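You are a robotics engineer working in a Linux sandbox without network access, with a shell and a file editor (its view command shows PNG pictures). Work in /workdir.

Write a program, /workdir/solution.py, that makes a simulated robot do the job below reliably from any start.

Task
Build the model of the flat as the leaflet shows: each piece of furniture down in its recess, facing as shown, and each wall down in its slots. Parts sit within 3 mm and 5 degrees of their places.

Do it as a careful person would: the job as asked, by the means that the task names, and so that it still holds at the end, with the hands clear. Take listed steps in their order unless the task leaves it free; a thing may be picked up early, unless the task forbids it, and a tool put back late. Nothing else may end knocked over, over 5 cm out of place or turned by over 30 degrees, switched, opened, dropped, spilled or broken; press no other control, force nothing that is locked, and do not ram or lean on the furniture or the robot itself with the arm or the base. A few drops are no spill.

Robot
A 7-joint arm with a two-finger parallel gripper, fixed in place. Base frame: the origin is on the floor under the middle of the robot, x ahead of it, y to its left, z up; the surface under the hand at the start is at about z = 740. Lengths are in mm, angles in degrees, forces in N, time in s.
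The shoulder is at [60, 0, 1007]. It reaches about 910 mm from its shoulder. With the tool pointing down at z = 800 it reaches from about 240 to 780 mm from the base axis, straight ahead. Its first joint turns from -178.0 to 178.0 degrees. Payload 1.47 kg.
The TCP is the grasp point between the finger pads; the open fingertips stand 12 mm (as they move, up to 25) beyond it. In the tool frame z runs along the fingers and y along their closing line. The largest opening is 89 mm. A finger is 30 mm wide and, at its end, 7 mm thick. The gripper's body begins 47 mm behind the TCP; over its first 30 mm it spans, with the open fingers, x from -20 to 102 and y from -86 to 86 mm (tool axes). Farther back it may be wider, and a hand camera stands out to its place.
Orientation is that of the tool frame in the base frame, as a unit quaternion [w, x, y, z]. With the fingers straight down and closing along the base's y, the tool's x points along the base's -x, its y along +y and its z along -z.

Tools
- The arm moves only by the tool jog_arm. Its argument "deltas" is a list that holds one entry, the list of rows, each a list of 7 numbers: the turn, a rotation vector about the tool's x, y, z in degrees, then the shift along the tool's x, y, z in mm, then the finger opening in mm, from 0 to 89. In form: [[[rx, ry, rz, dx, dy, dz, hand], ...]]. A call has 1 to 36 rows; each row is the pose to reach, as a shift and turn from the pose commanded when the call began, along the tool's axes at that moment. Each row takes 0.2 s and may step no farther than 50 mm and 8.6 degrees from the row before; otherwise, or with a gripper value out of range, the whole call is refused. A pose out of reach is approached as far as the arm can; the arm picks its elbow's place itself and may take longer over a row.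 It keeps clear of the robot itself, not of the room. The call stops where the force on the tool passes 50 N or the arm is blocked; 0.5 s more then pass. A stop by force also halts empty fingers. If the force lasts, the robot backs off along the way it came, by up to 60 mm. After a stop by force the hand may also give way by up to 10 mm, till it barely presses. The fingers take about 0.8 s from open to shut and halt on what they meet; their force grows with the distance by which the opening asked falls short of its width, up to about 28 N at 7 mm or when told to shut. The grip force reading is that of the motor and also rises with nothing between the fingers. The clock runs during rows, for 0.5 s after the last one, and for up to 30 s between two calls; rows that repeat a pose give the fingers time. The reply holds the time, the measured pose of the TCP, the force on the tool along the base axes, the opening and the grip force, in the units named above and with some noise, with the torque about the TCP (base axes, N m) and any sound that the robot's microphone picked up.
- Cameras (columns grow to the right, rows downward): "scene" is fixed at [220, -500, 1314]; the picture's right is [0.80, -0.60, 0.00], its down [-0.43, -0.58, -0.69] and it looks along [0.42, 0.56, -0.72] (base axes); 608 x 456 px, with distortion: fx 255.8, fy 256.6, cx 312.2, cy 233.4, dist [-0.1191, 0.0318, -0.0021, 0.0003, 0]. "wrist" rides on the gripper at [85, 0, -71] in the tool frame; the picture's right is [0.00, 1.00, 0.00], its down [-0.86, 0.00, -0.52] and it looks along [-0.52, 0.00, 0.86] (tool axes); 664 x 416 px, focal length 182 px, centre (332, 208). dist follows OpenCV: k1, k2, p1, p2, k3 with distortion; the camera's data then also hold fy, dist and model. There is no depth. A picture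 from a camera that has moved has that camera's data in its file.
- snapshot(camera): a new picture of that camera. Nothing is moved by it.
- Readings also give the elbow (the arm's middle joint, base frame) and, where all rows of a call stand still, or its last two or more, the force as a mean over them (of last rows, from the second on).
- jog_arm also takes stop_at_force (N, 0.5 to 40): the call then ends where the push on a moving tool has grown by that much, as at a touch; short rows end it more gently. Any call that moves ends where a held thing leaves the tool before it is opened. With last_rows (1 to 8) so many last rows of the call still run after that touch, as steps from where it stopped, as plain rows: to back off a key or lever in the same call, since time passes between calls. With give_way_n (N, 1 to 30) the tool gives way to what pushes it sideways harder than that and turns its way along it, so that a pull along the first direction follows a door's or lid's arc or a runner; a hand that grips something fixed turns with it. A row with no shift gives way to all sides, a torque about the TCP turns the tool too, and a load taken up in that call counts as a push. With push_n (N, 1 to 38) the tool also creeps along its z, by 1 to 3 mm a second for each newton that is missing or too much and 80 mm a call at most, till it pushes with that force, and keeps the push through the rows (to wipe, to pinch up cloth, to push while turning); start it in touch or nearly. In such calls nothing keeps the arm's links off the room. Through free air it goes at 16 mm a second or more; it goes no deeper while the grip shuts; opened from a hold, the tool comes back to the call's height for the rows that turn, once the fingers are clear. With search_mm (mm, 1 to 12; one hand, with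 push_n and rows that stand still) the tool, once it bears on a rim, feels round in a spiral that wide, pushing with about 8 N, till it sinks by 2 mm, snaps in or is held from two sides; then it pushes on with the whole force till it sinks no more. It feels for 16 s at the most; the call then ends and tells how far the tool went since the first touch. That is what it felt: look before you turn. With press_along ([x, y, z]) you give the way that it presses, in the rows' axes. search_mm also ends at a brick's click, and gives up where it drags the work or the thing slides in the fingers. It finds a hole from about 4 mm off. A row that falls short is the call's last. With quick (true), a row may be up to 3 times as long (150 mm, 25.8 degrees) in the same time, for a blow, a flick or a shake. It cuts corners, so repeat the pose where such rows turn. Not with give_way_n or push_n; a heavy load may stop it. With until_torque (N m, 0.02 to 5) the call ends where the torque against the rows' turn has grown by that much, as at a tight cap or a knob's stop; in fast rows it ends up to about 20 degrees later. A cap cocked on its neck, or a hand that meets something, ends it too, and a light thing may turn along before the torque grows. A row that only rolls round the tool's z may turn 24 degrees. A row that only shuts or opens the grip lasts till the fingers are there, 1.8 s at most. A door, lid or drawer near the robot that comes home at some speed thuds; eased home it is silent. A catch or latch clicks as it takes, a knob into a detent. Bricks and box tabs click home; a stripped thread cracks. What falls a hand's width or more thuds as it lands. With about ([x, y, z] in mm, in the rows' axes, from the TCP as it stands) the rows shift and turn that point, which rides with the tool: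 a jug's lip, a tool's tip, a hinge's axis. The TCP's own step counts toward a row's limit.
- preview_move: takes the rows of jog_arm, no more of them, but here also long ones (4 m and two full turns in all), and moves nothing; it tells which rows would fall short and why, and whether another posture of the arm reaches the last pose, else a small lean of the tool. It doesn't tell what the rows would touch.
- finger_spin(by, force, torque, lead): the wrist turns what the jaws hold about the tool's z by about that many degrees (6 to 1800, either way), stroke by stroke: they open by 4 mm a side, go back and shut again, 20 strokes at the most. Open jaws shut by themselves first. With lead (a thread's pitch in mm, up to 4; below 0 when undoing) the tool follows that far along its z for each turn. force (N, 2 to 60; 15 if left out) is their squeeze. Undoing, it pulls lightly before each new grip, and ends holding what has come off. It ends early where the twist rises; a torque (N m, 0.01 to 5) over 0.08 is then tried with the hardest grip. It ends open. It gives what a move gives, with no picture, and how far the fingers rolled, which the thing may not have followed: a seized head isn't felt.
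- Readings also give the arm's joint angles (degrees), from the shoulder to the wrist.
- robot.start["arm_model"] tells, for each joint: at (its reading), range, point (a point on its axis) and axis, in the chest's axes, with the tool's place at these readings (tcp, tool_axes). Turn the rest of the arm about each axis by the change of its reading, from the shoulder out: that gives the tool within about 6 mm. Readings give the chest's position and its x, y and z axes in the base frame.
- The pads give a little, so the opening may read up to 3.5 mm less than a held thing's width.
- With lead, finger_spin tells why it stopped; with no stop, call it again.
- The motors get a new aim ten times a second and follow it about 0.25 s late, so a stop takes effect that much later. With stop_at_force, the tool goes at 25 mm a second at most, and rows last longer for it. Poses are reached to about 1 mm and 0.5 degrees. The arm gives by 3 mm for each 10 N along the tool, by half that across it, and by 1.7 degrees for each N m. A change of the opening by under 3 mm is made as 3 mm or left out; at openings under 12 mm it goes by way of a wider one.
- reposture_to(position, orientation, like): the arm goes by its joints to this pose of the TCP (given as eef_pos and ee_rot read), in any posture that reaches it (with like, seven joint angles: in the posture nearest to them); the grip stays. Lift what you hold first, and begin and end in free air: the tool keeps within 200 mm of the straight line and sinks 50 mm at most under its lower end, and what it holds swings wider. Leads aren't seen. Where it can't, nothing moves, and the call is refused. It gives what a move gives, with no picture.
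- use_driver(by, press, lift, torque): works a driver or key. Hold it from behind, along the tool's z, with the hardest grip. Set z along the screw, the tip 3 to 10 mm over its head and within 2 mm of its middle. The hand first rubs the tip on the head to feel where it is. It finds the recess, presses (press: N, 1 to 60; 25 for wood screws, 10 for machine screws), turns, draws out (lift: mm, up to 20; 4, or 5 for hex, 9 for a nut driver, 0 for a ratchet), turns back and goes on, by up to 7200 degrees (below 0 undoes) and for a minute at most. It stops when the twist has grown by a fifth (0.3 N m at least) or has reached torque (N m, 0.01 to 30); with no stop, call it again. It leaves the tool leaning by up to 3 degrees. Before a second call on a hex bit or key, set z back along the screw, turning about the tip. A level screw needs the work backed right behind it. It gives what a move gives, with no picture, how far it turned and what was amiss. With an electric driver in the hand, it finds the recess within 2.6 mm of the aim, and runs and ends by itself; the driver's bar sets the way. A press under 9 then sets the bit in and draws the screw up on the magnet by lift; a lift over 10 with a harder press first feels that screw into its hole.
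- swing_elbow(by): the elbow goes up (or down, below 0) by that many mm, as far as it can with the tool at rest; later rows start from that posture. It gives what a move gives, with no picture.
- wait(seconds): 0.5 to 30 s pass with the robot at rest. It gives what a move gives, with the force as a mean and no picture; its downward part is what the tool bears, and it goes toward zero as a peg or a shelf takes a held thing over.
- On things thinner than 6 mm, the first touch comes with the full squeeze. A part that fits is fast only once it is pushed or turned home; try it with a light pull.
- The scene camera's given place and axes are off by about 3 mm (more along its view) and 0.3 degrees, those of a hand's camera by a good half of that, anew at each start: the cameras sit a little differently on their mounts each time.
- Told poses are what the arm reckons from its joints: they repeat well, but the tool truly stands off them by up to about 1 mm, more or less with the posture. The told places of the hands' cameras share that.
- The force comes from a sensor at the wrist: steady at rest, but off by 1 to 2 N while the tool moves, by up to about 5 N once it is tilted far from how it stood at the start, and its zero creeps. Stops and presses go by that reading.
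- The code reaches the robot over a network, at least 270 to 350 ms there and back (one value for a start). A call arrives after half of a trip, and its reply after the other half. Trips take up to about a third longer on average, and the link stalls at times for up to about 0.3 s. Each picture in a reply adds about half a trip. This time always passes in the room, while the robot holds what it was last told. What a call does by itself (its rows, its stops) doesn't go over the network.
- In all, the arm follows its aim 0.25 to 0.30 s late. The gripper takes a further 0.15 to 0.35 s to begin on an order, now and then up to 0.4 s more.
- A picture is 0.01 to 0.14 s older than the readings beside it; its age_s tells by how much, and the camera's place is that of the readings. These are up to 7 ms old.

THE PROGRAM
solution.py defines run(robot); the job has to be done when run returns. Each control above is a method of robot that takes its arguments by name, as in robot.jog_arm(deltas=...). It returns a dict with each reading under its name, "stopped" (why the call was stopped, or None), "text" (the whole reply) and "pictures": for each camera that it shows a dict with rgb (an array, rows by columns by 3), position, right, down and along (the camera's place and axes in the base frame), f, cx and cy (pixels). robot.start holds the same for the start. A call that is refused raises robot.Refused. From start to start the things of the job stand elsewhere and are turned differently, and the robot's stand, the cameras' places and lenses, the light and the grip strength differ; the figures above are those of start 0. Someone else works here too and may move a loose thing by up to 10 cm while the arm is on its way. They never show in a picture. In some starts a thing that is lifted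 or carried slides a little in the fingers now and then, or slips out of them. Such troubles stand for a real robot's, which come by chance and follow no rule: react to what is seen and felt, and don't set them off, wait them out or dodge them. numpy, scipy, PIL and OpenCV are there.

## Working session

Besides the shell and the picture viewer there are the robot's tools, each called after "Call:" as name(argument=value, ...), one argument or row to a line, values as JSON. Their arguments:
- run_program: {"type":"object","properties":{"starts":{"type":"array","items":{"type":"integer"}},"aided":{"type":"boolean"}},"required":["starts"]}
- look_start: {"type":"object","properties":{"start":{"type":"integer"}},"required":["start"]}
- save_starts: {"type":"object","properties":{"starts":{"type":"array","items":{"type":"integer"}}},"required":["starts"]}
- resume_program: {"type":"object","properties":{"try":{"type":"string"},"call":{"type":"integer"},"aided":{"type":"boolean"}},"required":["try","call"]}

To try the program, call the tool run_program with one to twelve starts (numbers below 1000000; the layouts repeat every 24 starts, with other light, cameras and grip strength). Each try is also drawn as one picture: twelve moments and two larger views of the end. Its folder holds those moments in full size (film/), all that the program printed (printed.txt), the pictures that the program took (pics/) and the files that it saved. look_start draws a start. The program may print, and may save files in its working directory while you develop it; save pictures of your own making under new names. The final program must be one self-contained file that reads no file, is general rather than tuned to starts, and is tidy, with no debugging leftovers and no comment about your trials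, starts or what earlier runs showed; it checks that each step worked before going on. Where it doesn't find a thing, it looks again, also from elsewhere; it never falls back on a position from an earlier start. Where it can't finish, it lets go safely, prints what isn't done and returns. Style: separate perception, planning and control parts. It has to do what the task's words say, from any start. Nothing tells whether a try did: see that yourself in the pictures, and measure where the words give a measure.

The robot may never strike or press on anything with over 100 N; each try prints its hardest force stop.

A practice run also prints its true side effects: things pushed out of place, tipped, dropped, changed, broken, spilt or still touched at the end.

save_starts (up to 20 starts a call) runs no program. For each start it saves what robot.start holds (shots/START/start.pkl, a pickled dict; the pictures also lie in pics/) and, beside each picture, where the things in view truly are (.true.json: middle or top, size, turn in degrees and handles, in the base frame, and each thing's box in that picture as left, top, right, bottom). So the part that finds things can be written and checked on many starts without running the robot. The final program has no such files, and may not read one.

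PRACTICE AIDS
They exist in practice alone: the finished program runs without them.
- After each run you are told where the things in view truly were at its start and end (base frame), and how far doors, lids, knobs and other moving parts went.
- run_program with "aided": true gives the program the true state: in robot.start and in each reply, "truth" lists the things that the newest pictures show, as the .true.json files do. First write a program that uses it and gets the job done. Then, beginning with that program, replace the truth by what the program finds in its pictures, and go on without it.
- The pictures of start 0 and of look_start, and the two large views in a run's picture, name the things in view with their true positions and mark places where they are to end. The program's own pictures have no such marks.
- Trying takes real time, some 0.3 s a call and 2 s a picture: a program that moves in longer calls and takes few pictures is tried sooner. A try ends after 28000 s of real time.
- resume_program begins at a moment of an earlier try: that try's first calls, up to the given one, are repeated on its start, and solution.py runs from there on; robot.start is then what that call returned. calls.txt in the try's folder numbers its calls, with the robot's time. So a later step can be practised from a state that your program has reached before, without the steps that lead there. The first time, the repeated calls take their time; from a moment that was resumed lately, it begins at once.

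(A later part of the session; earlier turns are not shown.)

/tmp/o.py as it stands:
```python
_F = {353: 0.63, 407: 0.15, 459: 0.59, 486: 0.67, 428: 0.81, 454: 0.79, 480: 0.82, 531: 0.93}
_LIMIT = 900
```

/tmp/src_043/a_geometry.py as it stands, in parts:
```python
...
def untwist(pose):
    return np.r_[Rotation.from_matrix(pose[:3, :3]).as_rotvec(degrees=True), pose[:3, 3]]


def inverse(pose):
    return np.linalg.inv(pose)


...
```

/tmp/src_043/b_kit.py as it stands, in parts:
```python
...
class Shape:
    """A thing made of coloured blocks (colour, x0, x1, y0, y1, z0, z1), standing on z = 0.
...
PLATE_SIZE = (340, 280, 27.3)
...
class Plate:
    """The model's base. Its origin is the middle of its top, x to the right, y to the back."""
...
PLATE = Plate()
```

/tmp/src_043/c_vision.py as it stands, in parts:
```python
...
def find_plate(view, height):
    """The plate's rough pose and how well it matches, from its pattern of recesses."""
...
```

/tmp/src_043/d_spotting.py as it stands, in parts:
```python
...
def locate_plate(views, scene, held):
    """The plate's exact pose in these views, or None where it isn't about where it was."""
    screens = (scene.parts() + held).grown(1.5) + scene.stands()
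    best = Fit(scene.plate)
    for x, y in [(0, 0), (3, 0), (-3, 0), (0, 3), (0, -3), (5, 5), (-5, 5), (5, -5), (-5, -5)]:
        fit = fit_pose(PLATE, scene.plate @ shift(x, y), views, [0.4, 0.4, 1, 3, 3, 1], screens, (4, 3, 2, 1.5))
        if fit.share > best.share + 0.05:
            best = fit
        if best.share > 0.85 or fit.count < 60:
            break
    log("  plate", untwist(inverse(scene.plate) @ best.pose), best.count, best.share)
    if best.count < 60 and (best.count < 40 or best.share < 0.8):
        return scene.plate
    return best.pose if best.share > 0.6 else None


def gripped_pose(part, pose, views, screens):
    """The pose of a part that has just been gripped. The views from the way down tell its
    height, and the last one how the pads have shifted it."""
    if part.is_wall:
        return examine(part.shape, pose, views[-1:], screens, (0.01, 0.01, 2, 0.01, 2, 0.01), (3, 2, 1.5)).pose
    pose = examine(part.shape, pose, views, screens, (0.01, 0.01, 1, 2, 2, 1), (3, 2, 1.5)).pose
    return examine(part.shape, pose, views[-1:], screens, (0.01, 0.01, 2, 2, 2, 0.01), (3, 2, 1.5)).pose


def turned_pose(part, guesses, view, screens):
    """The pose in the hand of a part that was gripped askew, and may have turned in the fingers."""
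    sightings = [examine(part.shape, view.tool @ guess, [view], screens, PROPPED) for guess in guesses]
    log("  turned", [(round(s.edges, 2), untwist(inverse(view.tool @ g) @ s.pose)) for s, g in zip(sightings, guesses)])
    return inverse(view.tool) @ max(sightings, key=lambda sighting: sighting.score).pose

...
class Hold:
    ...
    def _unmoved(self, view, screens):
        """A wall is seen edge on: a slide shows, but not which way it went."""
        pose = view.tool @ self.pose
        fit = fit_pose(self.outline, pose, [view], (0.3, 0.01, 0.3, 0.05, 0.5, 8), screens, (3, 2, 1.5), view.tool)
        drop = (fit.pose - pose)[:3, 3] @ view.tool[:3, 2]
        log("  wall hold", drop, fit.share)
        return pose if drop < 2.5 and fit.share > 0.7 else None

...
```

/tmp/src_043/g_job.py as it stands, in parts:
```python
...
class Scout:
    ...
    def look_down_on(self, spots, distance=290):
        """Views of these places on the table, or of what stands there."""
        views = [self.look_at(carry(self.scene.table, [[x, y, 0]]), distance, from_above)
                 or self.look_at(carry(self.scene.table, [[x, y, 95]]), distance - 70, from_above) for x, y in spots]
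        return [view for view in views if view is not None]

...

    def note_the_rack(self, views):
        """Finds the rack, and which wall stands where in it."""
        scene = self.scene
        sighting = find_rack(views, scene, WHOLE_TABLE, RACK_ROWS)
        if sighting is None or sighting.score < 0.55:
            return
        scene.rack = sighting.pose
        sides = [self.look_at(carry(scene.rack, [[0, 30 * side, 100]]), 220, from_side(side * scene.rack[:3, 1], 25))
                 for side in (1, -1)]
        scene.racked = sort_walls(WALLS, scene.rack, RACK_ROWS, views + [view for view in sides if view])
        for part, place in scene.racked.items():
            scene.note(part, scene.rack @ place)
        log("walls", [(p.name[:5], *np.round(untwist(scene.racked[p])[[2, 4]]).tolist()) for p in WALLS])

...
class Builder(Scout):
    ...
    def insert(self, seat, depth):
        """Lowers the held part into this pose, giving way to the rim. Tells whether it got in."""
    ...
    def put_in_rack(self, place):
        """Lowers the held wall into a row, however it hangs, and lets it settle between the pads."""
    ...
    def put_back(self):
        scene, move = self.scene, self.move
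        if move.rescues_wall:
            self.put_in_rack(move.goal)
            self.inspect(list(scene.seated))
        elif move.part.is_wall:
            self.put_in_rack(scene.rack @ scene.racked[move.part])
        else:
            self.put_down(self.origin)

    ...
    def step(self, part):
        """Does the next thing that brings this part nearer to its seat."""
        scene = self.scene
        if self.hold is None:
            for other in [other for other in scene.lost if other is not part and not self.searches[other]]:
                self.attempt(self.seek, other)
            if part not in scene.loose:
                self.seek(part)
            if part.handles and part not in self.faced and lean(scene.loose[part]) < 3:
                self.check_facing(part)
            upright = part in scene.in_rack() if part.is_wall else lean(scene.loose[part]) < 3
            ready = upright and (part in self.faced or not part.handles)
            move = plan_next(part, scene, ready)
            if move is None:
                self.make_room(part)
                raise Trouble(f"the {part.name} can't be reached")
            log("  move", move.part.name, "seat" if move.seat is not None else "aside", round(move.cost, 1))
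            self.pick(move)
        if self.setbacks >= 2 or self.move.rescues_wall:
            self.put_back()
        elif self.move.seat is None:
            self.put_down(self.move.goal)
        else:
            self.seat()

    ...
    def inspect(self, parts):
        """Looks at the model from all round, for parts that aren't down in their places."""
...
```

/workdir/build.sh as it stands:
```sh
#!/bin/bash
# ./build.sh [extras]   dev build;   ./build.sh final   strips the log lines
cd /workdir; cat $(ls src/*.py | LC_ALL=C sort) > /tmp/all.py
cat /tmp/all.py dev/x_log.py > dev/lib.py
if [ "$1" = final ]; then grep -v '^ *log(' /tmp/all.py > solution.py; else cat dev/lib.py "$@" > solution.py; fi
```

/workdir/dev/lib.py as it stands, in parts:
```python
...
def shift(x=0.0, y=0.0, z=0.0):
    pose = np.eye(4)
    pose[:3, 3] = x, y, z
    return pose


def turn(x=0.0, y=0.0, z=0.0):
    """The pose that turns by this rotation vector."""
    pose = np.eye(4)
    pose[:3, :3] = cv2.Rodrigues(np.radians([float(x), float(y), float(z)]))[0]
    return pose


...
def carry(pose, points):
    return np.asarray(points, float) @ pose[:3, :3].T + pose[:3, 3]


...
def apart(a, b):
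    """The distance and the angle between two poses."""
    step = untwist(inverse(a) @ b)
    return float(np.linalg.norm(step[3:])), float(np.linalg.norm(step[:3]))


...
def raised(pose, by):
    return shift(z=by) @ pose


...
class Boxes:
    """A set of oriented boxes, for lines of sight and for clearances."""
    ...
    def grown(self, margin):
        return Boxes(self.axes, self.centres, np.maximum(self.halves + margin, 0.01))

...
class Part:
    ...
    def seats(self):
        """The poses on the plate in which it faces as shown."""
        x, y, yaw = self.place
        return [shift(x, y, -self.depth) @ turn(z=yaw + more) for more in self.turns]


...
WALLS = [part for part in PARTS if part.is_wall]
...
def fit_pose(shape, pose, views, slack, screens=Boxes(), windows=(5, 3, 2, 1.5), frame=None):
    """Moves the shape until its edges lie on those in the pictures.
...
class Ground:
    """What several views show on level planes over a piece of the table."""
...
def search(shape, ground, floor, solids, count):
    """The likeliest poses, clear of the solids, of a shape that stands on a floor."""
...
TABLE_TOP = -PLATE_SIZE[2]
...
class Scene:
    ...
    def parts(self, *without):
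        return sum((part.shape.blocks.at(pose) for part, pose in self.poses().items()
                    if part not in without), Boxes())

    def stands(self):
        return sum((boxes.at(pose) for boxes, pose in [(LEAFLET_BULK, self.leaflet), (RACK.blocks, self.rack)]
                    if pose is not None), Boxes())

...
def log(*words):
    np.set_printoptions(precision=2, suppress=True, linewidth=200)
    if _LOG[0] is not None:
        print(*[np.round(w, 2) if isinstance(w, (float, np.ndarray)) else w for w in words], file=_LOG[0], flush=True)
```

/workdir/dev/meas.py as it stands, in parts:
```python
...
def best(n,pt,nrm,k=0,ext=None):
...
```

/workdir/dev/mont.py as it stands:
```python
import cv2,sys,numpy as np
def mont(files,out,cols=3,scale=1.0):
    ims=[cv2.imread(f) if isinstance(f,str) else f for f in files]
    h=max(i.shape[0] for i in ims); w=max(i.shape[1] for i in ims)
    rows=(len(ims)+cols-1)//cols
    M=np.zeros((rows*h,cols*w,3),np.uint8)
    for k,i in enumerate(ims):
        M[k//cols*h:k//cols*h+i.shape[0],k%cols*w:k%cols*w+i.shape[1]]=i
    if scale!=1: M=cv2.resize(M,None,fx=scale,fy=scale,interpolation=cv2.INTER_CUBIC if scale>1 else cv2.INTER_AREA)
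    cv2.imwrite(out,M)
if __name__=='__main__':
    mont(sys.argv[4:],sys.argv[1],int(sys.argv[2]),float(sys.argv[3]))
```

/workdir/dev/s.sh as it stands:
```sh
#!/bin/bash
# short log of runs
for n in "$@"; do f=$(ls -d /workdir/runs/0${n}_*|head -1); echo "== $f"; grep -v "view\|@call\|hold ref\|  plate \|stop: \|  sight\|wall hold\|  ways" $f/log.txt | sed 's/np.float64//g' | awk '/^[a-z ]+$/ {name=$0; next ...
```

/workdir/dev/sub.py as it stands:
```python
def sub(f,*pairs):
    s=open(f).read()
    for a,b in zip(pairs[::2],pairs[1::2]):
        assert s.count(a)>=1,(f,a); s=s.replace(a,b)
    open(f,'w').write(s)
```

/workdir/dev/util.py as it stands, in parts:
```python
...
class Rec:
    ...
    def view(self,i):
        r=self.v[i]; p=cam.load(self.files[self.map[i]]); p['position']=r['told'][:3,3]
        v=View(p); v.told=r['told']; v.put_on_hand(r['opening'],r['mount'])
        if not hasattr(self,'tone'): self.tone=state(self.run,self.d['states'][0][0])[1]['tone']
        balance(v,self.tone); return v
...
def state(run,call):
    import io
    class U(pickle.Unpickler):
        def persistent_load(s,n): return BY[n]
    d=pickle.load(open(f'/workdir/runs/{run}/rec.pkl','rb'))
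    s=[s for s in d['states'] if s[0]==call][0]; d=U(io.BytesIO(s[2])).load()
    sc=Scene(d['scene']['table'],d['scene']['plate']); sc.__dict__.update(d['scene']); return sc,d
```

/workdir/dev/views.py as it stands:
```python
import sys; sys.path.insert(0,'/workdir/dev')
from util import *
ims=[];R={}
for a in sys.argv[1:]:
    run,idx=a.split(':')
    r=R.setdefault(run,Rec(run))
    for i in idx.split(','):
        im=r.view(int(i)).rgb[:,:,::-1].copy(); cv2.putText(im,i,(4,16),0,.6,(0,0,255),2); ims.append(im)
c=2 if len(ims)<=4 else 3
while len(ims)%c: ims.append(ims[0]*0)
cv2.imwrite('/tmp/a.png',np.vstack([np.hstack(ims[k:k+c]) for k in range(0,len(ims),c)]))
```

```bash
cd /workdir && grep -h "wall hold" runs/043_*/log.txt | awk '{print int($3+100.5)-100, ($4>0.85?"hi":"lo")}' | sort -n | uniq -c | tr '\n' ';'; echo; cat src/c_vision.py | sed -n '/^def find_plate/,/^def calibrate_mount/p'; sed -n '/^PLATE_SIZE/,/^RACK_LIFT/p' src/b_kit.py | head -80
```

```text
      1 -4 lo;      1 -3 hi;      1 -3 lo;      3 -2 hi;     32 -1 hi;      1 -1 lo;    179 0 hi;      5 0 lo;     19 1 hi;      5 2 hi;      3 3 hi;      1 3 lo;      2 5 hi;      2 6 hi;
def find_plate(view, height):
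    """The plate's rough pose and how well it matches, from its pattern of recesses."""
    cell, half = 5.0, 46
    xs, ys = np.arange(-400, 1100, cell), np.arange(-1000, 1000, cell)
    pixels = view.project(np.stack([*np.meshgrid(xs, ys), np.full((len(ys), len(xs)), height)], -1))
    grey = cv2.GaussianBlur(view.rgb.mean(2).astype(np.float32), (0, 0), 0.8)
    ground = np.where(view.frames(pixels), read_pixels(grey, pixels), np.float32(grey.mean()))
    fine = np.arange(-half * cell, half * cell + 1)
    pattern = cv2.GaussianBlur(PLATE.brightness(*np.meshgrid(fine, fine)), (0, 0), cell / 2)
    x, y = np.meshgrid(fine[::int(cell)], fine[::int(cell)])
    best = (-1.0, None)
    for yaw in range(0, 360, 3):
        local = np.stack([x, y], -1) @ turn(z=yaw)[:2, :2]
        mask = (np.abs(local) < np.divide(PLATE_SIZE[:2], 2)).all(2).astype(np.float32)
        kernel = read_pixels(pattern, local + half * cell)
        kernel = (kernel - kernel[mask > 0].mean()) * mask
        energy = cv2.filter2D(ground ** 2, -1, mask) - cv2.filter2D(ground, -1, mask) ** 2 / mask.sum()
        match = (cv2.filter2D(ground, -1, kernel / np.linalg.norm(kernel))
                 / np.sqrt(np.maximum(energy, 0) + 25 * mask.sum()))
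        row, column = np.unravel_index(match.argmax(), match.shape)
        if match[row, column] > best[0]:
            best = (float(match[row, column]), shift(xs[column], ys[row], height) @ turn(z=yaw))
    return best


def calibrate_mount(views, sightings, height=None):
PLATE_SIZE = (340, 280, 27.3)
FLOOR_SIZE = (312, 252)
PLAY = 0.4


class Plate:
    """The model's base. Its origin is the middle of its top, x to the right, y to the back."""

    def __init__(self):
        length, width, height = PLATE_SIZE
        self.blocks = self.hull = Boxes.spanning(
            (-length / 2, length / 2, -width / 2, width / 2, -height, 0))
        holes = np.concatenate([self._outline(*hole, PLAY) for hole in RECESSES + SLOTS] + [self._circle()])
        holes = holes[(np.abs(holes[:, 0] + holes[:, 1])[:, :2] < np.divide(FLOOR_SIZE, 2)).all(1)]
        floor, rim = self._outline(0, 0, *FLOOR_SIZE, 0), self._outline(0, 0, length, width, 0)
        floor = floor[self.brightness(*(floor[:, 0] - 3 * floor[:, 1]).T[:2]) > 0.5]
        self.edge_points, outward = np.concatenate([holes, floor, rim]).transpose(1, 0, 2)
        self.edge_ways = np.cross(UP, outward)
        self.edge_light = outward * np.repeat([1, -1, 0], [len(holes), len(floor), len(rim)])[:, None]

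    @staticmethod
    def _outline(x, y, length, width, more):
        """Points on a rectangle, each with the way out of it."""
        samples = []
        for axis, sign in itertools.product((0, 1), (-1, 1)):
            outward, along = np.eye(3)[axis] * sign, np.eye(3)[1 - axis]
            across, reach = (length, width)[axis] / 2 + more, (width, length)[axis] / 2 - 1.5
            samples += [([x, y, 0] + outward * across + along * place, outward) for place in spread(-reach, reach, 4)]
        return np.array(samples)

    @staticmethod
    def _circle():
        x, y, radius = ROUND_RECESS
        angles = spread(0, 2 * np.pi, 0.3)
        outward = np.c_[np.cos(angles), np.sin(angles), 0 * angles]
        return np.stack([[x, y, 0] + outward * (radius + PLAY), outward], 1)

    @staticmethod
    def brightness(x, y):
        """How light the empty plate is at these places, from 0 to 1."""
        floor = (np.abs(x) < FLOOR_SIZE[0] / 2) & (np.abs(y) < FLOOR_SIZE[1] / 2)
        light = np.where(floor, np.where(x < 35, 1.0, np.where(y > -40, 0.8, 0.6)), 0.3)
        for cx, cy, length, width in RECESSES + SLOTS:
            light[(np.abs(x - cx) < length / 2) & (np.abs(y - cy) < width / 2)] = 0.1
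        light[np.hypot(x - ROUND_RECESS[0], y - ROUND_RECESS[1]) < ROUND_RECESS[2]] = 0.1
        return light


PLATE = Plate()
```

```bash
cd /workdir && cat > dev/t47.py <<'E'
from util import *
# plate matching with parts on it: views from the inspections
for run in ['043_start63','043_start71','043_start57']:
    R=Rec(run); st=R.d['states']; sc,d=state(run,st[-1][0]); n=len(R.v)
    idx=[i for i,v in enumerate(R.v) if 230<v['told'][2,3]-767<330 and np.linalg.norm((R.v[i]['told']-sc.plate)[:2,3])<200]
    for i in idx[::max(1,len(idx)//7)]+idx[-1:]:
        v=R.view(i); t0=time.time(); m,P=find_plate(v,sc.plate[2,3])
        print(run[-2:],i,n,round(m,2),np.round(untwist(inverse(sc.plate)@P)[2:5]),round(time.time()-t0,1),end=' | ')
    print()
E
python3 dev/t47.py
```

```text
63 0 142 0.92 [ 0. -0.  5.] 1.5 | 63 3 142 0.9 [ 0. -0.  5.] 1.5 | 63 94 142 0.49 [  3. -14.  -2.] 1.5 | 63 96 142 0.51 [-15.   3.  15.] 1.5 | 63 103 142 0.46 [-24.  13. 436.] 1.5 | 63 115 142 0.51 [  72.  149. -511.] 1.5 | 63 129 142 0.48 [  27. -102. -261.] 1.5 | 63 136 142 0.53 [ 3. -4. 29.] 1.5 | 63 139 142 0.48 [147. 384. 589.] 1.5 | 63 141 142 0.49 [  15. -513.  234.] 1.5 | 63 141 142 0.49 [  15. -513.  234.] 1.4 | 
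71 0 148 0.91 [ 0. -1.  2.] 1.4 | 71 3 148 0.89 [ 0. -1.  2.] 1.5 | 71 100 148 0.47 [  90.  300. -193.] 1.5 | 71 102 148 0.5 [-15.  -1.  17.] 1.4 | 71 109 148 0.49 [ -12. -916.  356.] 1.4 | 71 116 148 0.51 [  69. -451.   31.] 1.4 | 71 128 148 0.46 [ 111.  265. -248.] 1.4 | 71 137 148 0.5 [  18.  195. -753.] 1.4 | 71 145 148 0.46 [-21.  54. 477.] 1.4 | 71 147 148 0.5 [-126. -945. -259.] 1.5 | 71 147 148 0.5 [-126. -945. -259.] 1.4 | 
57 0 181 0.9 [ 0. -7.  2.] 1.5 | 57 11 181 0.84 [ 0. -2.  2.] 1.5 | 57 120 181 0.46 [-15.  -7.  27.] 1.5 | 57 126 181 0.53 [-9.  8. 12.] 1.6 | 57 140 181 0.53 [-9.  8. 12.] 1.5 | 57 147 181 0.43 [ 135. -201. -214.] 1.5 | 57 161 181 0.53 [  30. -988. -942.] 1.5 | 57 175 181 0.51 [-6. -2. 12.] 1.5 | 57 178 181 0.45 [ 117.  304. -317.] 1.5 | 57 180 181 0.47 [-156. -536.  -45.] 1.5 | 57 180 181 0.47 [-156. -536.  -45.] 1.5 | 
```

```bash
cd /workdir && sed -n '/^class Shape/,/^PLATE_SIZE/p' src/b_kit.py; sed -n '/^class Fit/,/^def find_plate/p' src/c_vision.py
```

```text
class Shape:
    """A thing made of coloured blocks (colour, x0, x1, y0, y1, z0, z1), standing on z = 0.

    Its front looks along -y. `paint` lies flush in the blocks' faces. From these come the
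    sample points on its edges and faces that pictures are compared with.
    """

    def __init__(self, blocks, paint=(), step=3.0):
        self.blocks = Boxes.spanning(*[block[1:] for block in blocks])
        corners = self.blocks.corners()
        self.low, self.high = corners.min(0), corners.max(0)
        self.size = self.high - self.low
        self.hull = Boxes.spanning(np.c_[self.low, self.high])
        self.weight_point = np.average(self.blocks.centres, axis=0, weights=self.blocks.halves.prod(1))
        self.colour_names = np.array([block[0] for block in [*blocks, *paint]] + [""])
        self.spans = np.reshape([block[1:] for block in [*blocks, *paint]], (-1, 3, 2))
        self.edge_points, self.edge_ways = self._sample_edges(step)
        self.edge_light = np.zeros_like(self.edge_ways)
        self.face_points, self.face_normals, self.face_colours = self._sample_faces(step)

    def colour_at(self, points):
        inside = ((points[:, None] > self.spans[..., 0])
                  & (points[:, None] < self.spans[..., 1])).all(2)
        last = inside.shape[1] - 1 - inside[:, ::-1].argmax(1)
        return self.colour_names[np.where(inside[:, :len(self.blocks)].any(1), last, -1)]

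    def boxes_of(self, colour):
        return Boxes.spanning(*self.spans[self.colour_names[:-1] == colour])

    def _sample_edges(self, step):
        points, ways, axes = [], [], np.eye(3)
        for span, (a, b, c) in itertools.product(self.spans, [(0, 1, 2), (1, 2, 0), (2, 0, 1)]):
            if span[a, 1] - span[a, 0] < 4:
                continue
            for u, v in itertools.product(span[b], span[c]):
                line = np.outer(spread(span[a, 0] + 1, span[a, 1] - 1, min(step, np.ptp(span[a]) / 8)), axes[a])
                line += u * axes[b] + v * axes[c]
                around = np.array([self.colour_at(line + 0.1 * (i * axes[b] + j * axes[c]))
                                   for i in (-1, 1) for j in (-1, 1)]).T
                real = [list(row).count("") % 2 == 1 or ("" in row and len(set(row)) > 2)
                        for row in around]
                points += list(line[real])
                ways += [axes[a]] * sum(real)
        points, first = np.unique(np.round(points, 2), axis=0, return_index=True)
        return points, np.array(ways)[first]

    def _sample_faces(self, step):
        points, normals = [], []
        for span, axis, side in itertools.product(self.spans[:len(self.blocks)], range(3), (0, 1)):
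            ticks = [[span[k, side]] if k == axis else spread(*span[k], step) for k in range(3)]
            grid = np.array(list(itertools.product(*ticks)))
            normal = np.eye(3)[axis] * (2 * side - 1)
            bare = grid[self.colour_at(grid + 0.1 * normal) == ""]
            points += list(bare)
            normals += [normal] * len(bare)
        points, normals = np.array(points), np.array(normals)
        return points, normals, self.colour_at(points - 0.1 * normals)


RECESSES = [(-85, 103, 120, 24), (-105, 40, 80, 32), (15, 80, 24, 70), (62, 104, 38, 22),
            (122, 75, 46, 80), (119, -20, 52, 24), (10, -69, 34, 88), (-137, -75, 16, 70),
            (60, -105, 34, 20), (130, -82, 30, 66)]
ROUND_RECESS = (-65, -70, 14)
SLOTS = [(-153, 65.5, 5.7, 83), (-153, -71.5, 5.7, 71), (153, 0, 5.7, 200), (0, 123, 260, 5.7),
         (-72.5, -123, 135, 5.7), (75, -123, 90, 5.7), (35, 76.5, 5.7, 61), (35, -57.5, 5.7, 99),
         (46, -40, 10, 5.7), (118, -40, 46, 5.7)]
PLATE_SIZE = (340, 280, 27.3)
class Fit:
    """A pose that was fitted to edges: how many were in view and what share of them agree."""
    pose: np.ndarray
    count: int = 0
    share: float = 0.0


def find_edges(view, shape, pose, screens, window):
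    """Looks across each visible edge of the shape for the edge in the picture.

    Gives which edge points are in view, their pixel normals, the pixels found and their weights.
    """
    points = carry(pose, shape.edge_points)
    seen = view.sees(points, screens + shape.blocks.grown(-0.05).at(pose))
    points, axes = points[seen], pose[:3, :3].T
    pixels = view.project(points)
    along = view.project(points + 0.1 * shape.edge_ways[seen] @ axes) - pixels
    stretch = np.linalg.norm(along, axis=1) / 0.1
    along = unit(along)
    normals = along[:, ::-1] * [1, -1]
    if not len(points):
        return seen, normals, pixels, np.zeros(0)
    offsets = np.arange(-2 * window - 4, 2 * window + 5) / 2
    lines = pixels[:, None] + offsets[:, None] * normals[:, None]
    profile = sum(read_pixels(view.light, lines + k * along[:, None]) for k in (-1, 0, 1)) / 3
    slope = 2 * ndimage.gaussian_filter1d(profile, 1.0, axis=1, order=1, mode="nearest")
    lighter = view.project(points + 0.1 * shape.edge_light[seen] @ axes) - pixels
    sign = np.sign((lighter * normals).sum(1))[:, None]
    strength = np.where(sign == 0, np.sqrt((slope ** 2).mean(2)), sign * slope.mean(2))
    inner = strength[:, 1:-1]
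    peaks = (inner >= strength[:, :-2]) & (inner > strength[:, 2:]) & (inner > 0)
    peaks &= np.abs(offsets[1:-1]) <= window
    contrast = np.abs(strength) * 116 / (profile.mean(2) + 0.003) ** 0.55
    appeal = peaks * np.sqrt(contrast[:, 1:-1]) * np.exp(-0.5 * (offsets[1:-1] / window) ** 2)
    best, rows = appeal.argmax(1) + 1, np.arange(len(points))
    before, top, after = (strength[rows, best + k] for k in (-1, 0, 1))
    found = offsets[best] + 0.25 * (before - after) / np.minimum(before - 2 * top + after, -1e-9)
    weights = peaks.any(1) * np.minimum(1, stretch / 0.8) / (1 + 36 / (contrast[rows, best] ** 2 + 1e-3))
    return seen, normals, pixels + found[:, None] * normals, weights


def tally(shape, pose, views, screens):
    """How many of the shape's edge points the views bear out, less those that they don't."""
    weights = np.concatenate([find_edges(view, shape, pose, screens, 1)[3] for view in views])
    return 2 * (weights > 0.15).sum() - len(weights)


def as_seen(shape, pose, view, screens):
    """The shape with just those edge points that the view bears out, each moved to where it shows."""
    seen, _, pixels, weights = find_edges(view, shape, pose, screens, 1.5)
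    depths = carry(inverse(view.pose) @ pose, shape.edge_points[seen])[:, 2:]
    points = np.c_[(pixels - view.centre) / view.focal * depths, depths]
    shape, clear = copy.copy(shape), weights > 0.3
    shape.edge_points = carry(inverse(pose) @ view.pose, points[clear])
    shape.edge_ways, shape.edge_light = shape.edge_ways[seen][clear], shape.edge_light[seen][clear]
    shape.blocks = shape.blocks.grown(-1.5)
    return shape


def fit_pose(shape, pose, views, slack, screens=Boxes(), windows=(5, 3, 2, 1.5), frame=None):
    """Moves the shape until its edges lie on those in the pictures.

    `slack` tells how far it may be expected to turn about and shift along the axes of `frame`,
    which is its own unless given.
    """
    frame = pose if frame is None else frame
    about = inverse(pose) @ frame
    stiffness = 1 / np.maximum(slack, 1e-3) ** 2
    nudges = [about @ twist(step) @ inverse(about) for step in 0.01 * np.eye(6)]
    for window in windows:
        found = [find_edges(view, shape, pose, screens, window) for view in views]
        weights = np.concatenate([edges[3] for edges in found])
        if len(weights) < 6:
            return Fit(pose)

        def misses(trial):
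            return np.concatenate([((view.project(carry(trial, shape.edge_points[seen])) - pixels) * normals).sum(1)
                                   for view, (seen, normals, pixels, _) in zip(views, found)])

        for _ in range(3):
            miss = misses(pose)
            slopes = np.array([misses(pose @ nudge) - miss for nudge in nudges]).T / 0.01
            trust = weights / (1 + (miss / (0.3 * window)) ** 2) ** 2
            normal = slopes.T @ (slopes * trust[:, None]) + np.diag(stiffness)
            pull = slopes.T @ (trust * miss) + stiffness * untwist(inverse(frame) @ pose @ about)
            pose = pose @ about @ twist(-np.linalg.solve(normal, pull)) @ inverse(about)
    agree = (np.abs(misses(pose)) < 0.8) & (weights > 0.15)
    return Fit(twist(untwist(pose)), len(weights), float(agree.mean()))


def find_plate(view, height):
```

```bash
cd /workdir && python3 - <<'E'
import sys; sys.path.insert(0,'dev')
from sub import sub
sub('src/b_kit.py',"""PLATE = Plate()
""","""PLATE = Plate()
PLATE_RIM = Shape([("brown", *span, 0, PLATE_SIZE[2]) for span in [
    (-170, 170, -140, -126), (-170, 170, 126, 140), (-170, -156, -126, 126), (156, 170, -126, 126)]])
""")
sub('src/d_spotting.py',"""    if best.count < 60 and (best.count < 40 or best.share < 0.8):
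        return scene.plate
    return best.pose if best.share > 0.6 else None
""","""    if best.count < 60 and (best.count < 40 or best.share < 0.8):
        return scene.plate
    return best.pose if best.share > (0.5 if apart(best.pose, scene.plate)[0] < 1.5 else 0.6) else None


def find_moved_plate(views, scene):
    \"\"\"The plate's pose by its rim, with what is seated on it, unless the known one fits about as well.\"\"\"
    def fit_at(plate):
        screens = replace(scene, plate=plate).parts().grown(3) + scene.stands()
        return fit_pose(PLATE, plate, views, [0.01, 0.01, 3, 8, 8, 0.01], screens, (8, 6, 4, 2))

    x, y, _ = carry(inverse(scene.table), scene.plate[:3, 3])
    ground = Ground(views, scene.table, (x - 330, x + 330, y - 330, y + 330), scene.stands())
    rims = [raised(rim, PLATE_SIZE[2]) for rim in search(PLATE_RIM, ground, TABLE_TOP, Boxes(), 1)]
    known = fit_at(scene.plate)
    fits = [fit_at(rim @ turn(z=180 * (rim[:3, 0] @ scene.plate[:3, 0] < 0))) for rim in rims]
    log("  plate again", known.share, [(fit.count, fit.share) for fit in fits])
    return next((fit.pose for fit in fits if fit.count > 150 and fit.share > max(0.55, known.share + 0.15)), scene.plate)
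""","return pose if drop < 2.5 and fit.share > 0.7 else None","return pose if abs(drop) < 2.5 and fit.share > 0.7 else None")
sub('src/g_job.py',"""    def note_the_rack(self, views):
""","""    def check_the_plate(self):
        x, y, _ = carry(inverse(self.scene.table), self.scene.plate[:3, 3])
        views = self.look_down_on([(x - 80, y), (x + 80, y)], 310)
        if views:
            self.scene.plate = find_moved_plate(views, self.scene)

    def note_the_rack(self, views):
""","""        if self.setbacks >= 2 or self.move.rescues_wall:
            self.put_back()
        elif""","""        if self.move.rescues_wall:
            self.put_in_rack(self.move.goal)
            self.inspect(list(scene.seated))
        elif self.setbacks >= 2:
            self.put_back()
            self.check_the_plate()
        elif""","""        scene, move = self.scene, self.move
        if move.rescues_wall:
            self.put_in_rack(move.goal)
            self.inspect(list(scene.seated))
        elif move.part.is_wall:
            self.put_in_rack(scene.rack @ scene.racked[move.part])
""","""        scene, move = self.scene, self.move
        if move.part.is_wall:
            self.put_in_rack(move.goal if move.rescues_wall else scene.rack @ scene.racked[move.part])
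""")
E
./build.sh dev/x_rec.py
cat > dev/t47.py <<'E'
from util import *
import lib; lib.log=lambda *w: print(*[str(x).replace('np.float64','') for x in w],end=' ')
rng=np.random.default_rng(0)
for run in ['043_start63','043_start71','043_start57']:
    R=Rec(run); st=R.d['states']
    k=[i for i,s in enumerate(st) if 'wall' in s[1]][0]
    for which,(c,sl) in enumerate([(st[0][0],[0,3]),(st[k][0],None),(st[-1][0],[-1,-2])]):
        sc,d=state(run,c)
        if sl is None: j=[i for i,v in enumerate(R.v) if v['call']<=c][-1]; sl=[j,j-1]
        if which==2: sc.seated[WALLS[-1]]=WALLS[-1].seats()[0]; sc.loose.pop(WALLS[-1],None)
        V=[R.view(i%len(R.v)) for i in sl]; true=sc.plate
        for move in (0,100,12):
            a=rng.uniform(0,6.28); sc.plate=true@shift(move*np.cos(a),move*np.sin(a))@turn(z=move/8); t0=time.time()
            P=find_moved_plate(V,sc); print(run[-2:],which,move,untwist(inverse(true)@P)[2:],round(time.time()-t0,1))
E
python3 dev/t47.py | cut -c1-150
```

```text
  plate again 0.9777227722772277 [(2020, 0.9777227722772277)] 63 0 0 [-0. -0.  0.  0.] 1.2
  plate again 0.11129568106312292 [(2020, 0.9777227722772277)] 63 0 100 [-0.19 -0.27  2.01  0.  ] 1.1
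  plate again 0.5633410672853828 [(2020, 0.9777227722772277)] 63 0 12 [-0.19 -0.27  2.01  0.  ] 1.2
  plate again 1.0 [(781, 0.9961587708066582)] 63 1 0 [ 0. -0.  0.  0.] 1.1
  plate again 0.15902140672782875 [(779, 0.9961489088575096)] 63 1 100 [-0.02  0.32 -0.11 -0.  ] 1.1
  plate again 0.5297418630751964 [(762, 0.9921259842519685)] 63 1 12 [-0.02  0.34 -0.11 -0.  ] 1.1
  plate again 0.9459459459459459 [] 63 2 0 [-0.  0.  0.  0.] 1.0
  plate again 0.1893939393939394 [] 63 2 100 [ 12.5  -13.08 -99.14   0.  ] 1.0
  plate again 0.4796954314720812 [] 63 2 12 [  1.5  -11.56  -3.23   0.  ] 1.0
  plate again 0.8770080321285141 [(1992, 0.8770080321285141)] 71 0 0 [-0.  0. -0.  0.] 1.1
  plate again 0.07565620174987134 [(1992, 0.8775100401606426)] 71 0 100 [-0.09 -0.46  0.03  0.  ] 1.2
  plate again 0.5730511099638617 [(1992, 0.8770080321285141)] 71 0 12 [-0.09 -0.46  0.03  0.  ] 1.2
  plate again 0.9839786381842457 [(749, 0.9839786381842457)] 71 1 0 [-0.  0.  0.  0.] 1.1
  plate again 0.19021739130434784 [(746, 0.985254691689008)] 71 1 100 [-0.02 -0.    0.05  0.  ] 1.1
  plate again 0.5877502944640753 [(729, 0.9780521262002744)] 71 1 12 [-0.02  0.01  0.05  0.  ] 1.1
  plate again 0.8918918918918919 [] 71 2 0 [0. 0. 0. 0.] 1.0
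  plate again 0.11666666666666667 [] 71 2 100 [ 12.5   65.06 -75.94   0.  ] 1.0
  plate again 0.4505208333333333 [] 71 2 12 [  1.5  -11.6   -3.07   0.  ] 1.0
  plate again 0.7836696386672923 [(2131, 0.7836696386672923)] 57 0 0 [0. 0. 0. 0.] 1.1
  plate again 0.09752066115702479 [(2131, 0.7836696386672923)] 57 0 100 [ 0.24 -2.55  1.5  -0.01] 1.1
  plate again 0.4627016129032258 [(2131, 0.7832003754106054)] 57 0 12 [ 0.24 -2.55  1.5  -0.01] 1.1
  plate again 0.9920948616600791 [(762, 0.9921259842519685)] 57 1 0 [0. 0. 0. 0.] 1.1
  plate again 0.20672478206724781 [(760, 0.9921052631578947)] 57 1 100 [-0.01  0.42  0.2  -0.  ] 1.1
  plate again 0.4610951008645533 [(761, 0.9908015768725361)] 57 1 12 [-0.01  0.42  0.21 -0.  ] 1.1
  plate again 0.9210526315789473 [] 57 2 0 [-0.  0.  0.  0.] 1.0
  plate again 0.30855018587360594 [] 57 2 100 [ 12.5  -74.38  66.84   0.  ] 1.0
  plate again 0.5405405405405406 [] 57 2 12 [ 1.5  12.   -0.25  0.  ] 1.0
```

```bash
cd /workdir && sed -i 's/_LIMIT = 900/_LIMIT = 1500/' /tmp/o.py && ./build.sh dev/x_rec.py /tmp/res.py /tmp/o.py dev/x_dropw.py
```

```text
(no output)
```

Call:
resume_program(
  try="027_start53",
  call=454,
)

```text
start 53: the program ran to its end; ended at 2427 s after 635 calls; force stops 0; side effects: none; picture: runs/044_start53/film.png
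truly, at the start (base frame, mm): model sofa middle [370.0, -189.0, 757.0], turned -113.0 degrees; model coffee table middle [278.0, -143.0, 751.0], turned 141.0 degrees; model tv unit middle [295.0, -18.0, 765.0], turned -101.0 degrees; model bed middle [475.0, -324.0, 760.0], turned -83.0 degrees; model bathtub middle [498.0, -236.0, 754.0], turned -153.0 degrees; model washstand middle [303.0, -333.0, 760.0], turned 21.0 degrees; model desk middle [626.0, -413.0, 765.0], turned -39.0 degrees; model kitchen island middle [496.0, -167.0, 761.0], turned 3.0 degrees; model kitchen counter middle [652.0, -257.0, 761.0], turned -147.0 degrees; model larder middle [444.0, -504.0, 783.0], turned -150.0 degrees; model wardrobe middle [342.0, -427.0, 781.0], turned -55.0 degrees; model long inner wall middle [515.0, 339.0, 798.0], turned 18.0 degrees; model short inner wall middle [527.0, 301.0, 798.0], turned 18.0 degrees; model entrance wall middle [490.0, 415.0, 798.0], turned 18.0 degrees; model side wall middle [502.0, 377.0, 798.0], turned 18.0 degrees; model back wall middle [466.0, 491.0, 798.0], turned 18.0 degrees
truly, at the end (base frame, mm): model sofa middle [399.0, 40.0, 778.0], turned -180.0 degrees; model coffee table middle [398.0, 115.0, 773.0], turned -39.0 degrees; model tv unit middle [393.0, 187.0, 786.0], turned 0.0 degrees; model bed middle [543.0, -72.0, 781.0], turned -90.0 degrees; model desk middle [595.0, -6.0, 778.0], turned -82.0 degrees; model kitchen island middle [508.0, 155.0, 782.0], turned 90.0 degrees; model kitchen counter middle [572.0, 135.0, 782.0], turned -90.0 degrees; model larder middle [548.0, 35.0, 804.0], turned 180.0 degrees; model wardrobe middle [448.0, -69.0, 802.0], turned 90.0 degrees; model long inner wall middle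 [468.0, 17.0, 805.0], turned 0.0 degrees; model short inner wall middle [428.0, -44.0, 805.0], turned -90.0 degrees; model entrance wall middle [490.0, 415.0, 798.0], turned 18.0 degrees; model side wall middle [597.0, -17.0, 808.0], turned 0.0 degrees; model back wall middle [466.0, 491.0, 798.0], turned 18.0 degrees; model balcony wall middle [478.0, 453.0, 798.0], turned 18.0 degrees; wall holder middle [496.0, 396.0, 754.0], turned -72.0 degrees
```

Call:
resume_program(
  try="027_start53",
  call=480,
)

```text
start 53: the program ran to its end; ended at 1169 s after 121 calls; force stops 0; side effects: none; picture: runs/045_start53/film.png
truly, at the start (base frame, mm): model sofa middle [370.0, -189.0, 757.0], turned -113.0 degrees; model coffee table middle [278.0, -143.0, 751.0], turned 141.0 degrees; model tv unit middle [295.0, -18.0, 765.0], turned -101.0 degrees; model bed middle [475.0, -324.0, 760.0], turned -83.0 degrees; model bathtub middle [498.0, -236.0, 754.0], turned -153.0 degrees; model washstand middle [303.0, -333.0, 760.0], turned 21.0 degrees; model desk middle [626.0, -413.0, 765.0], turned -39.0 degrees; model kitchen island middle [496.0, -167.0, 761.0], turned 3.0 degrees; model kitchen counter middle [652.0, -257.0, 761.0], turned -147.0 degrees; model larder middle [444.0, -504.0, 783.0], turned -150.0 degrees; model wardrobe middle [342.0, -427.0, 781.0], turned -55.0 degrees; model long inner wall middle [515.0, 339.0, 798.0], turned 18.0 degrees; model short inner wall middle [527.0, 301.0, 798.0], turned 18.0 degrees; model entrance wall middle [490.0, 415.0, 798.0], turned 18.0 degrees; model side wall middle [502.0, 377.0, 798.0], turned 18.0 degrees; model back wall middle [466.0, 491.0, 798.0], turned 18.0 degrees
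truly, at the end (base frame, mm): model sofa middle [399.0, 40.0, 778.0], turned -180.0 degrees; model coffee table middle [398.0, 115.0, 773.0], turned -39.0 degrees; model bed middle [543.0, -72.0, 781.0], turned -90.0 degrees; model bathtub middle [386.0, -80.0, 775.0], turned 0.0 degrees; model kitchen island middle [508.0, 155.0, 782.0], turned 90.0 degrees; model kitchen counter middle [571.0, 135.0, 782.0], turned -90.0 degrees; model larder middle [548.0, 35.0, 804.0], turned -180.0 degrees; model wardrobe middle [448.0, -69.0, 802.0], turned 90.0 degrees; model long inner wall middle [468.0, 15.0, 805.0], turned 0.0 degrees; model short inner wall middle [428.0, -44.0, 805.0], turned -90.0 degrees; model entrance wall middle [468.0, 203.0, 805.0], turned 0.0 degrees; model side wall middle [468.0, -103.0, 805.0], turned 0.0 degrees; model back wall middle [466.0, 491.0, 798.0], turned 18.0 degrees; model balcony wall middle [478.0, 453.0, 798.0], turned 18.0 degrees; model base middle [468.0, 50.0, 753.0], turned -90.0 degrees; wall holder middle [496.0, 396.0, 754.0], turned -72.0 degrees
Not in place: balcony wall, back wall
```

```bash
cd /workdir && dev/s.sh 44 45 | grep -v "  rack \[\|  places\|in rack"
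```

```text
== /workdir/runs/044_start53
  move side wall seat 2.0
  grip 5.9 of 6.0 [ 0.63  0.   -0.11] tilt 0.23 [23.99  0.   94.63]
  DROP side wall 0.79 [ -0.21  -0.16  94.06  75.04  47.86 115.88]
TROUBLE dropped on purpose
   fallen 0.94 0.93 0.15 6
   fallen 0.94 0.93 0.15 6
side wall:1.1/6.6 side wall:2.4/6.6 
   fallen 0.39 0.34 0.27 130
   fallen 0.4 0.34 0.27 130
  found again side wall [  9.93   0.67 179.54 607.79 -22.54 788.62]
  move side wall aside 0.3
  grip 0.0 of 6.0 [ 0.22  0.19 -0.23] tilt 6.44 [-0.  -0.  94.6]
TROUBLE the fingers missed the side wall
   fallen 0.63 0.87 0.59 38
   fallen 0.93 0.91 0.58 39
desk:1.2/0.7 desk:0.4/-0.0 desk:0.3/0.9 desk:0.3/10.7 desk:0.5/8.3 
   fallen 0.65 0.87 -0.45 5
   fallen 0.85 0.92 -0.23 3
  found again side wall [  -5.92  -58.73 -168.81  594.26  -47.42  768.93]
   fallen 0.39 0.13 -0.1 23
   fallen 0.44 0.13 -0.1 25
   fallen 0.58 0.11 0.06 94
   fallen 0.59 0.11 0.06 94
   fallen 0.5 0.17 0.03 81
   fallen 0.53 0.17 0.02 81
   fallen 0.38 0.08 -0.22 86
   fallen 0.4 0.09 -0.22 87
   fallen 0.36 0.12 -0.12 24
   fallen 0.38 0.12 -0.13 24
   fallen 0.44 0.17 0.02 82
   fallen 0.49 0.17 0.01 71
TROUBLE the desk isn't to be found
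   fallen 0.87 0.94 -0.18 3
   fallen 0.87 0.94 -0.18 3
   fallen 0.52 0.76 -0.21 1
   fallen 0.82 0.94 -0.2 3
   fallen 0.63 0.78 -0.3 3
   fallen 0.85 0.91 -0.24 3
   fallen 0.53 0.76 -0.21 1
   fallen 0.82 0.94 -0.2 3
   fallen 0.87 0.88 -0.23 3
   fallen 0.88 0.88 -0.24 3
TROUBLE the long inner wall isn't to be found
   fallen 0.39 0.18 -0.04 114
   fallen 0.41 0.17 0.06 119
   fallen 0.28 0.14 -0.24 30
   fallen 0.37 0.12 -0.22 27
   fallen 0.48 0.18 -0.19 75
   fallen 0.5 0.18 -0.17 76
   fallen 0.27 0.2 -0.2 91
   fallen 0.26 0.19 -0.21 88
   fallen 0.29 0.12 -0.12 21
   fallen 0.28 0.13 -0.12 21
   fallen 0.42 0.08 -0.17 89
   fallen 0.43 0.08 -0.17 89
TROUBLE the desk isn't to be found
   fallen 0.33 0.16 -0.17 34
   fallen 0.34 0.13 -0.14 26
   fallen 0.49 0.14 0.01 108
   fallen 0.49 0.14 0.01 108
   fallen 0.38 0.13 0.02 102
   fallen 0.43 0.13 -0.01 101
   fallen 0.36 0.09 -0.21 97
   fallen 0.31 0.1 -0.19 97
   fallen 0.36 0.1 -0.15 24
   fallen 0.36 0.08 -0.18 27
   fallen 0.48 0.16 0.01 94
   fallen 0.49 0.16 0.02 93
TROUBLE the desk isn't to be found
   fallen 0.84 0.95 -0.19 3
   fallen 0.84 0.95 -0.19 3
   fallen 0.55 0.75 -0.23 1
   fallen 0.82 0.95 -0.2 3
   fallen 0.7 0.78 -0.32 2
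   fallen 0.85 0.93 -0.24 3
   fallen 0.54 0.75 -0.22 1
   fallen 0.83 0.95 -0.19 3
   fallen 0.87 0.88 -0.3 4
   fallen 0.88 0.88 -0.31 4
TROUBLE the long inner wall isn't to be found
TROUBLE out of time

== /workdir/runs/045_start53
  move entrance wall seat 0.9
  grip 5.9 of 6.0 [ 0.48 -0.14  0.16] tilt 0.11 [  1.29   0.   104.63]
  DROP entrance wall 0.82 [  -0.05    0.06   93.11 -189.66   12.75   67.1 ]
TROUBLE dropped on purpose
   fallen 0.65 0.99 0.93 90
   fallen 0.65 0.99 0.93 90
  found again entrance wall [-89.59  -2.08   2.05 497.53 225.89 770.43]
  move entrance wall aside 17.6
  grip 17.2 of 6.0 [-0.55  0.13  2.49] tilt 55.75 [-123.6    0.    75. ]
  rack 0 3.2 [0.2 0.  0. ]
kitchen counter:1.1/0.5 kitchen island:0.9/0.4 tv unit:0.1/0.1 coffee table:0.6/-1.1 sofa:0.4/-0.3 desk:1.0/0.8 washstand:0.4/0.1 bathtub:0.3/-0.8 bed:0.4/0.2 wardrobe:0.3/-0.2 larder:0.3/-0.3 long inner wall:0.4/-0.7 short inner wall:0.8/0.3 side wall:0.5/-0.5 
   fallen 0.74 0.96 0.2 90
   fallen 0.75 0.96 0.2 90
  found again entrance wall [ 117.82   18.46 -117.79  574.86  317.18  867.32]
  move entrance wall aside 7.0
  grip 5.9 of 6.0 [-0.25  0.02  0.69] tilt 44.97 [-116.39    0.     79.89]
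  rack 0 1.5 [-0.4  0.   0.6]
kitchen counter:1.2/0.6 kitchen island:1.0/0.4 tv unit:0.3/0.2 coffee table:0.6/-0.8 sofa:0.4/-0.6 desk:1.0/1.4 washstand:0.5/0.7 bathtub:0.3/-0.7 bed:0.3/-0.4 wardrobe:0.4/0.5 larder:0.4/-0.5 long inner wall:0.4/-0.6 short inner wall:0.7/0.0 side wall:0.5/-0.7 
  found again entrance wall [ -0.     0.01  17.79 502.49 378.36 747.89]
  move entrance wall seat 0.9
  grip 5.9 of 6.0 [0.36 0.24 0.27] tilt 0.11 [  1.29   0.   104.63]
  insert -0.2 [ 0.09 -0.12 -0.07  0.71  0.26 -0.2 ] [-2.23 -1.06  6.35]
entrance wall:0.4/5.7 
```

```bash
cd /workdir && grep -n "view\|found again\|missed" runs/044_start53/log.txt | sed -n 1,22p | awk '{printf "%s %s; ", $2, $3}'; python3 dev/views.py 044_start53:4,6,7,8,12,13
```

```text
view 0; view 1; view 2; view 3; view 4; view 5; view 6; view 7; view 8; view 9; view 10; view 11; found again; the fingers; view 12; view 13; view 14; view 15; view 16; view 17; view 18; view 19; 
```

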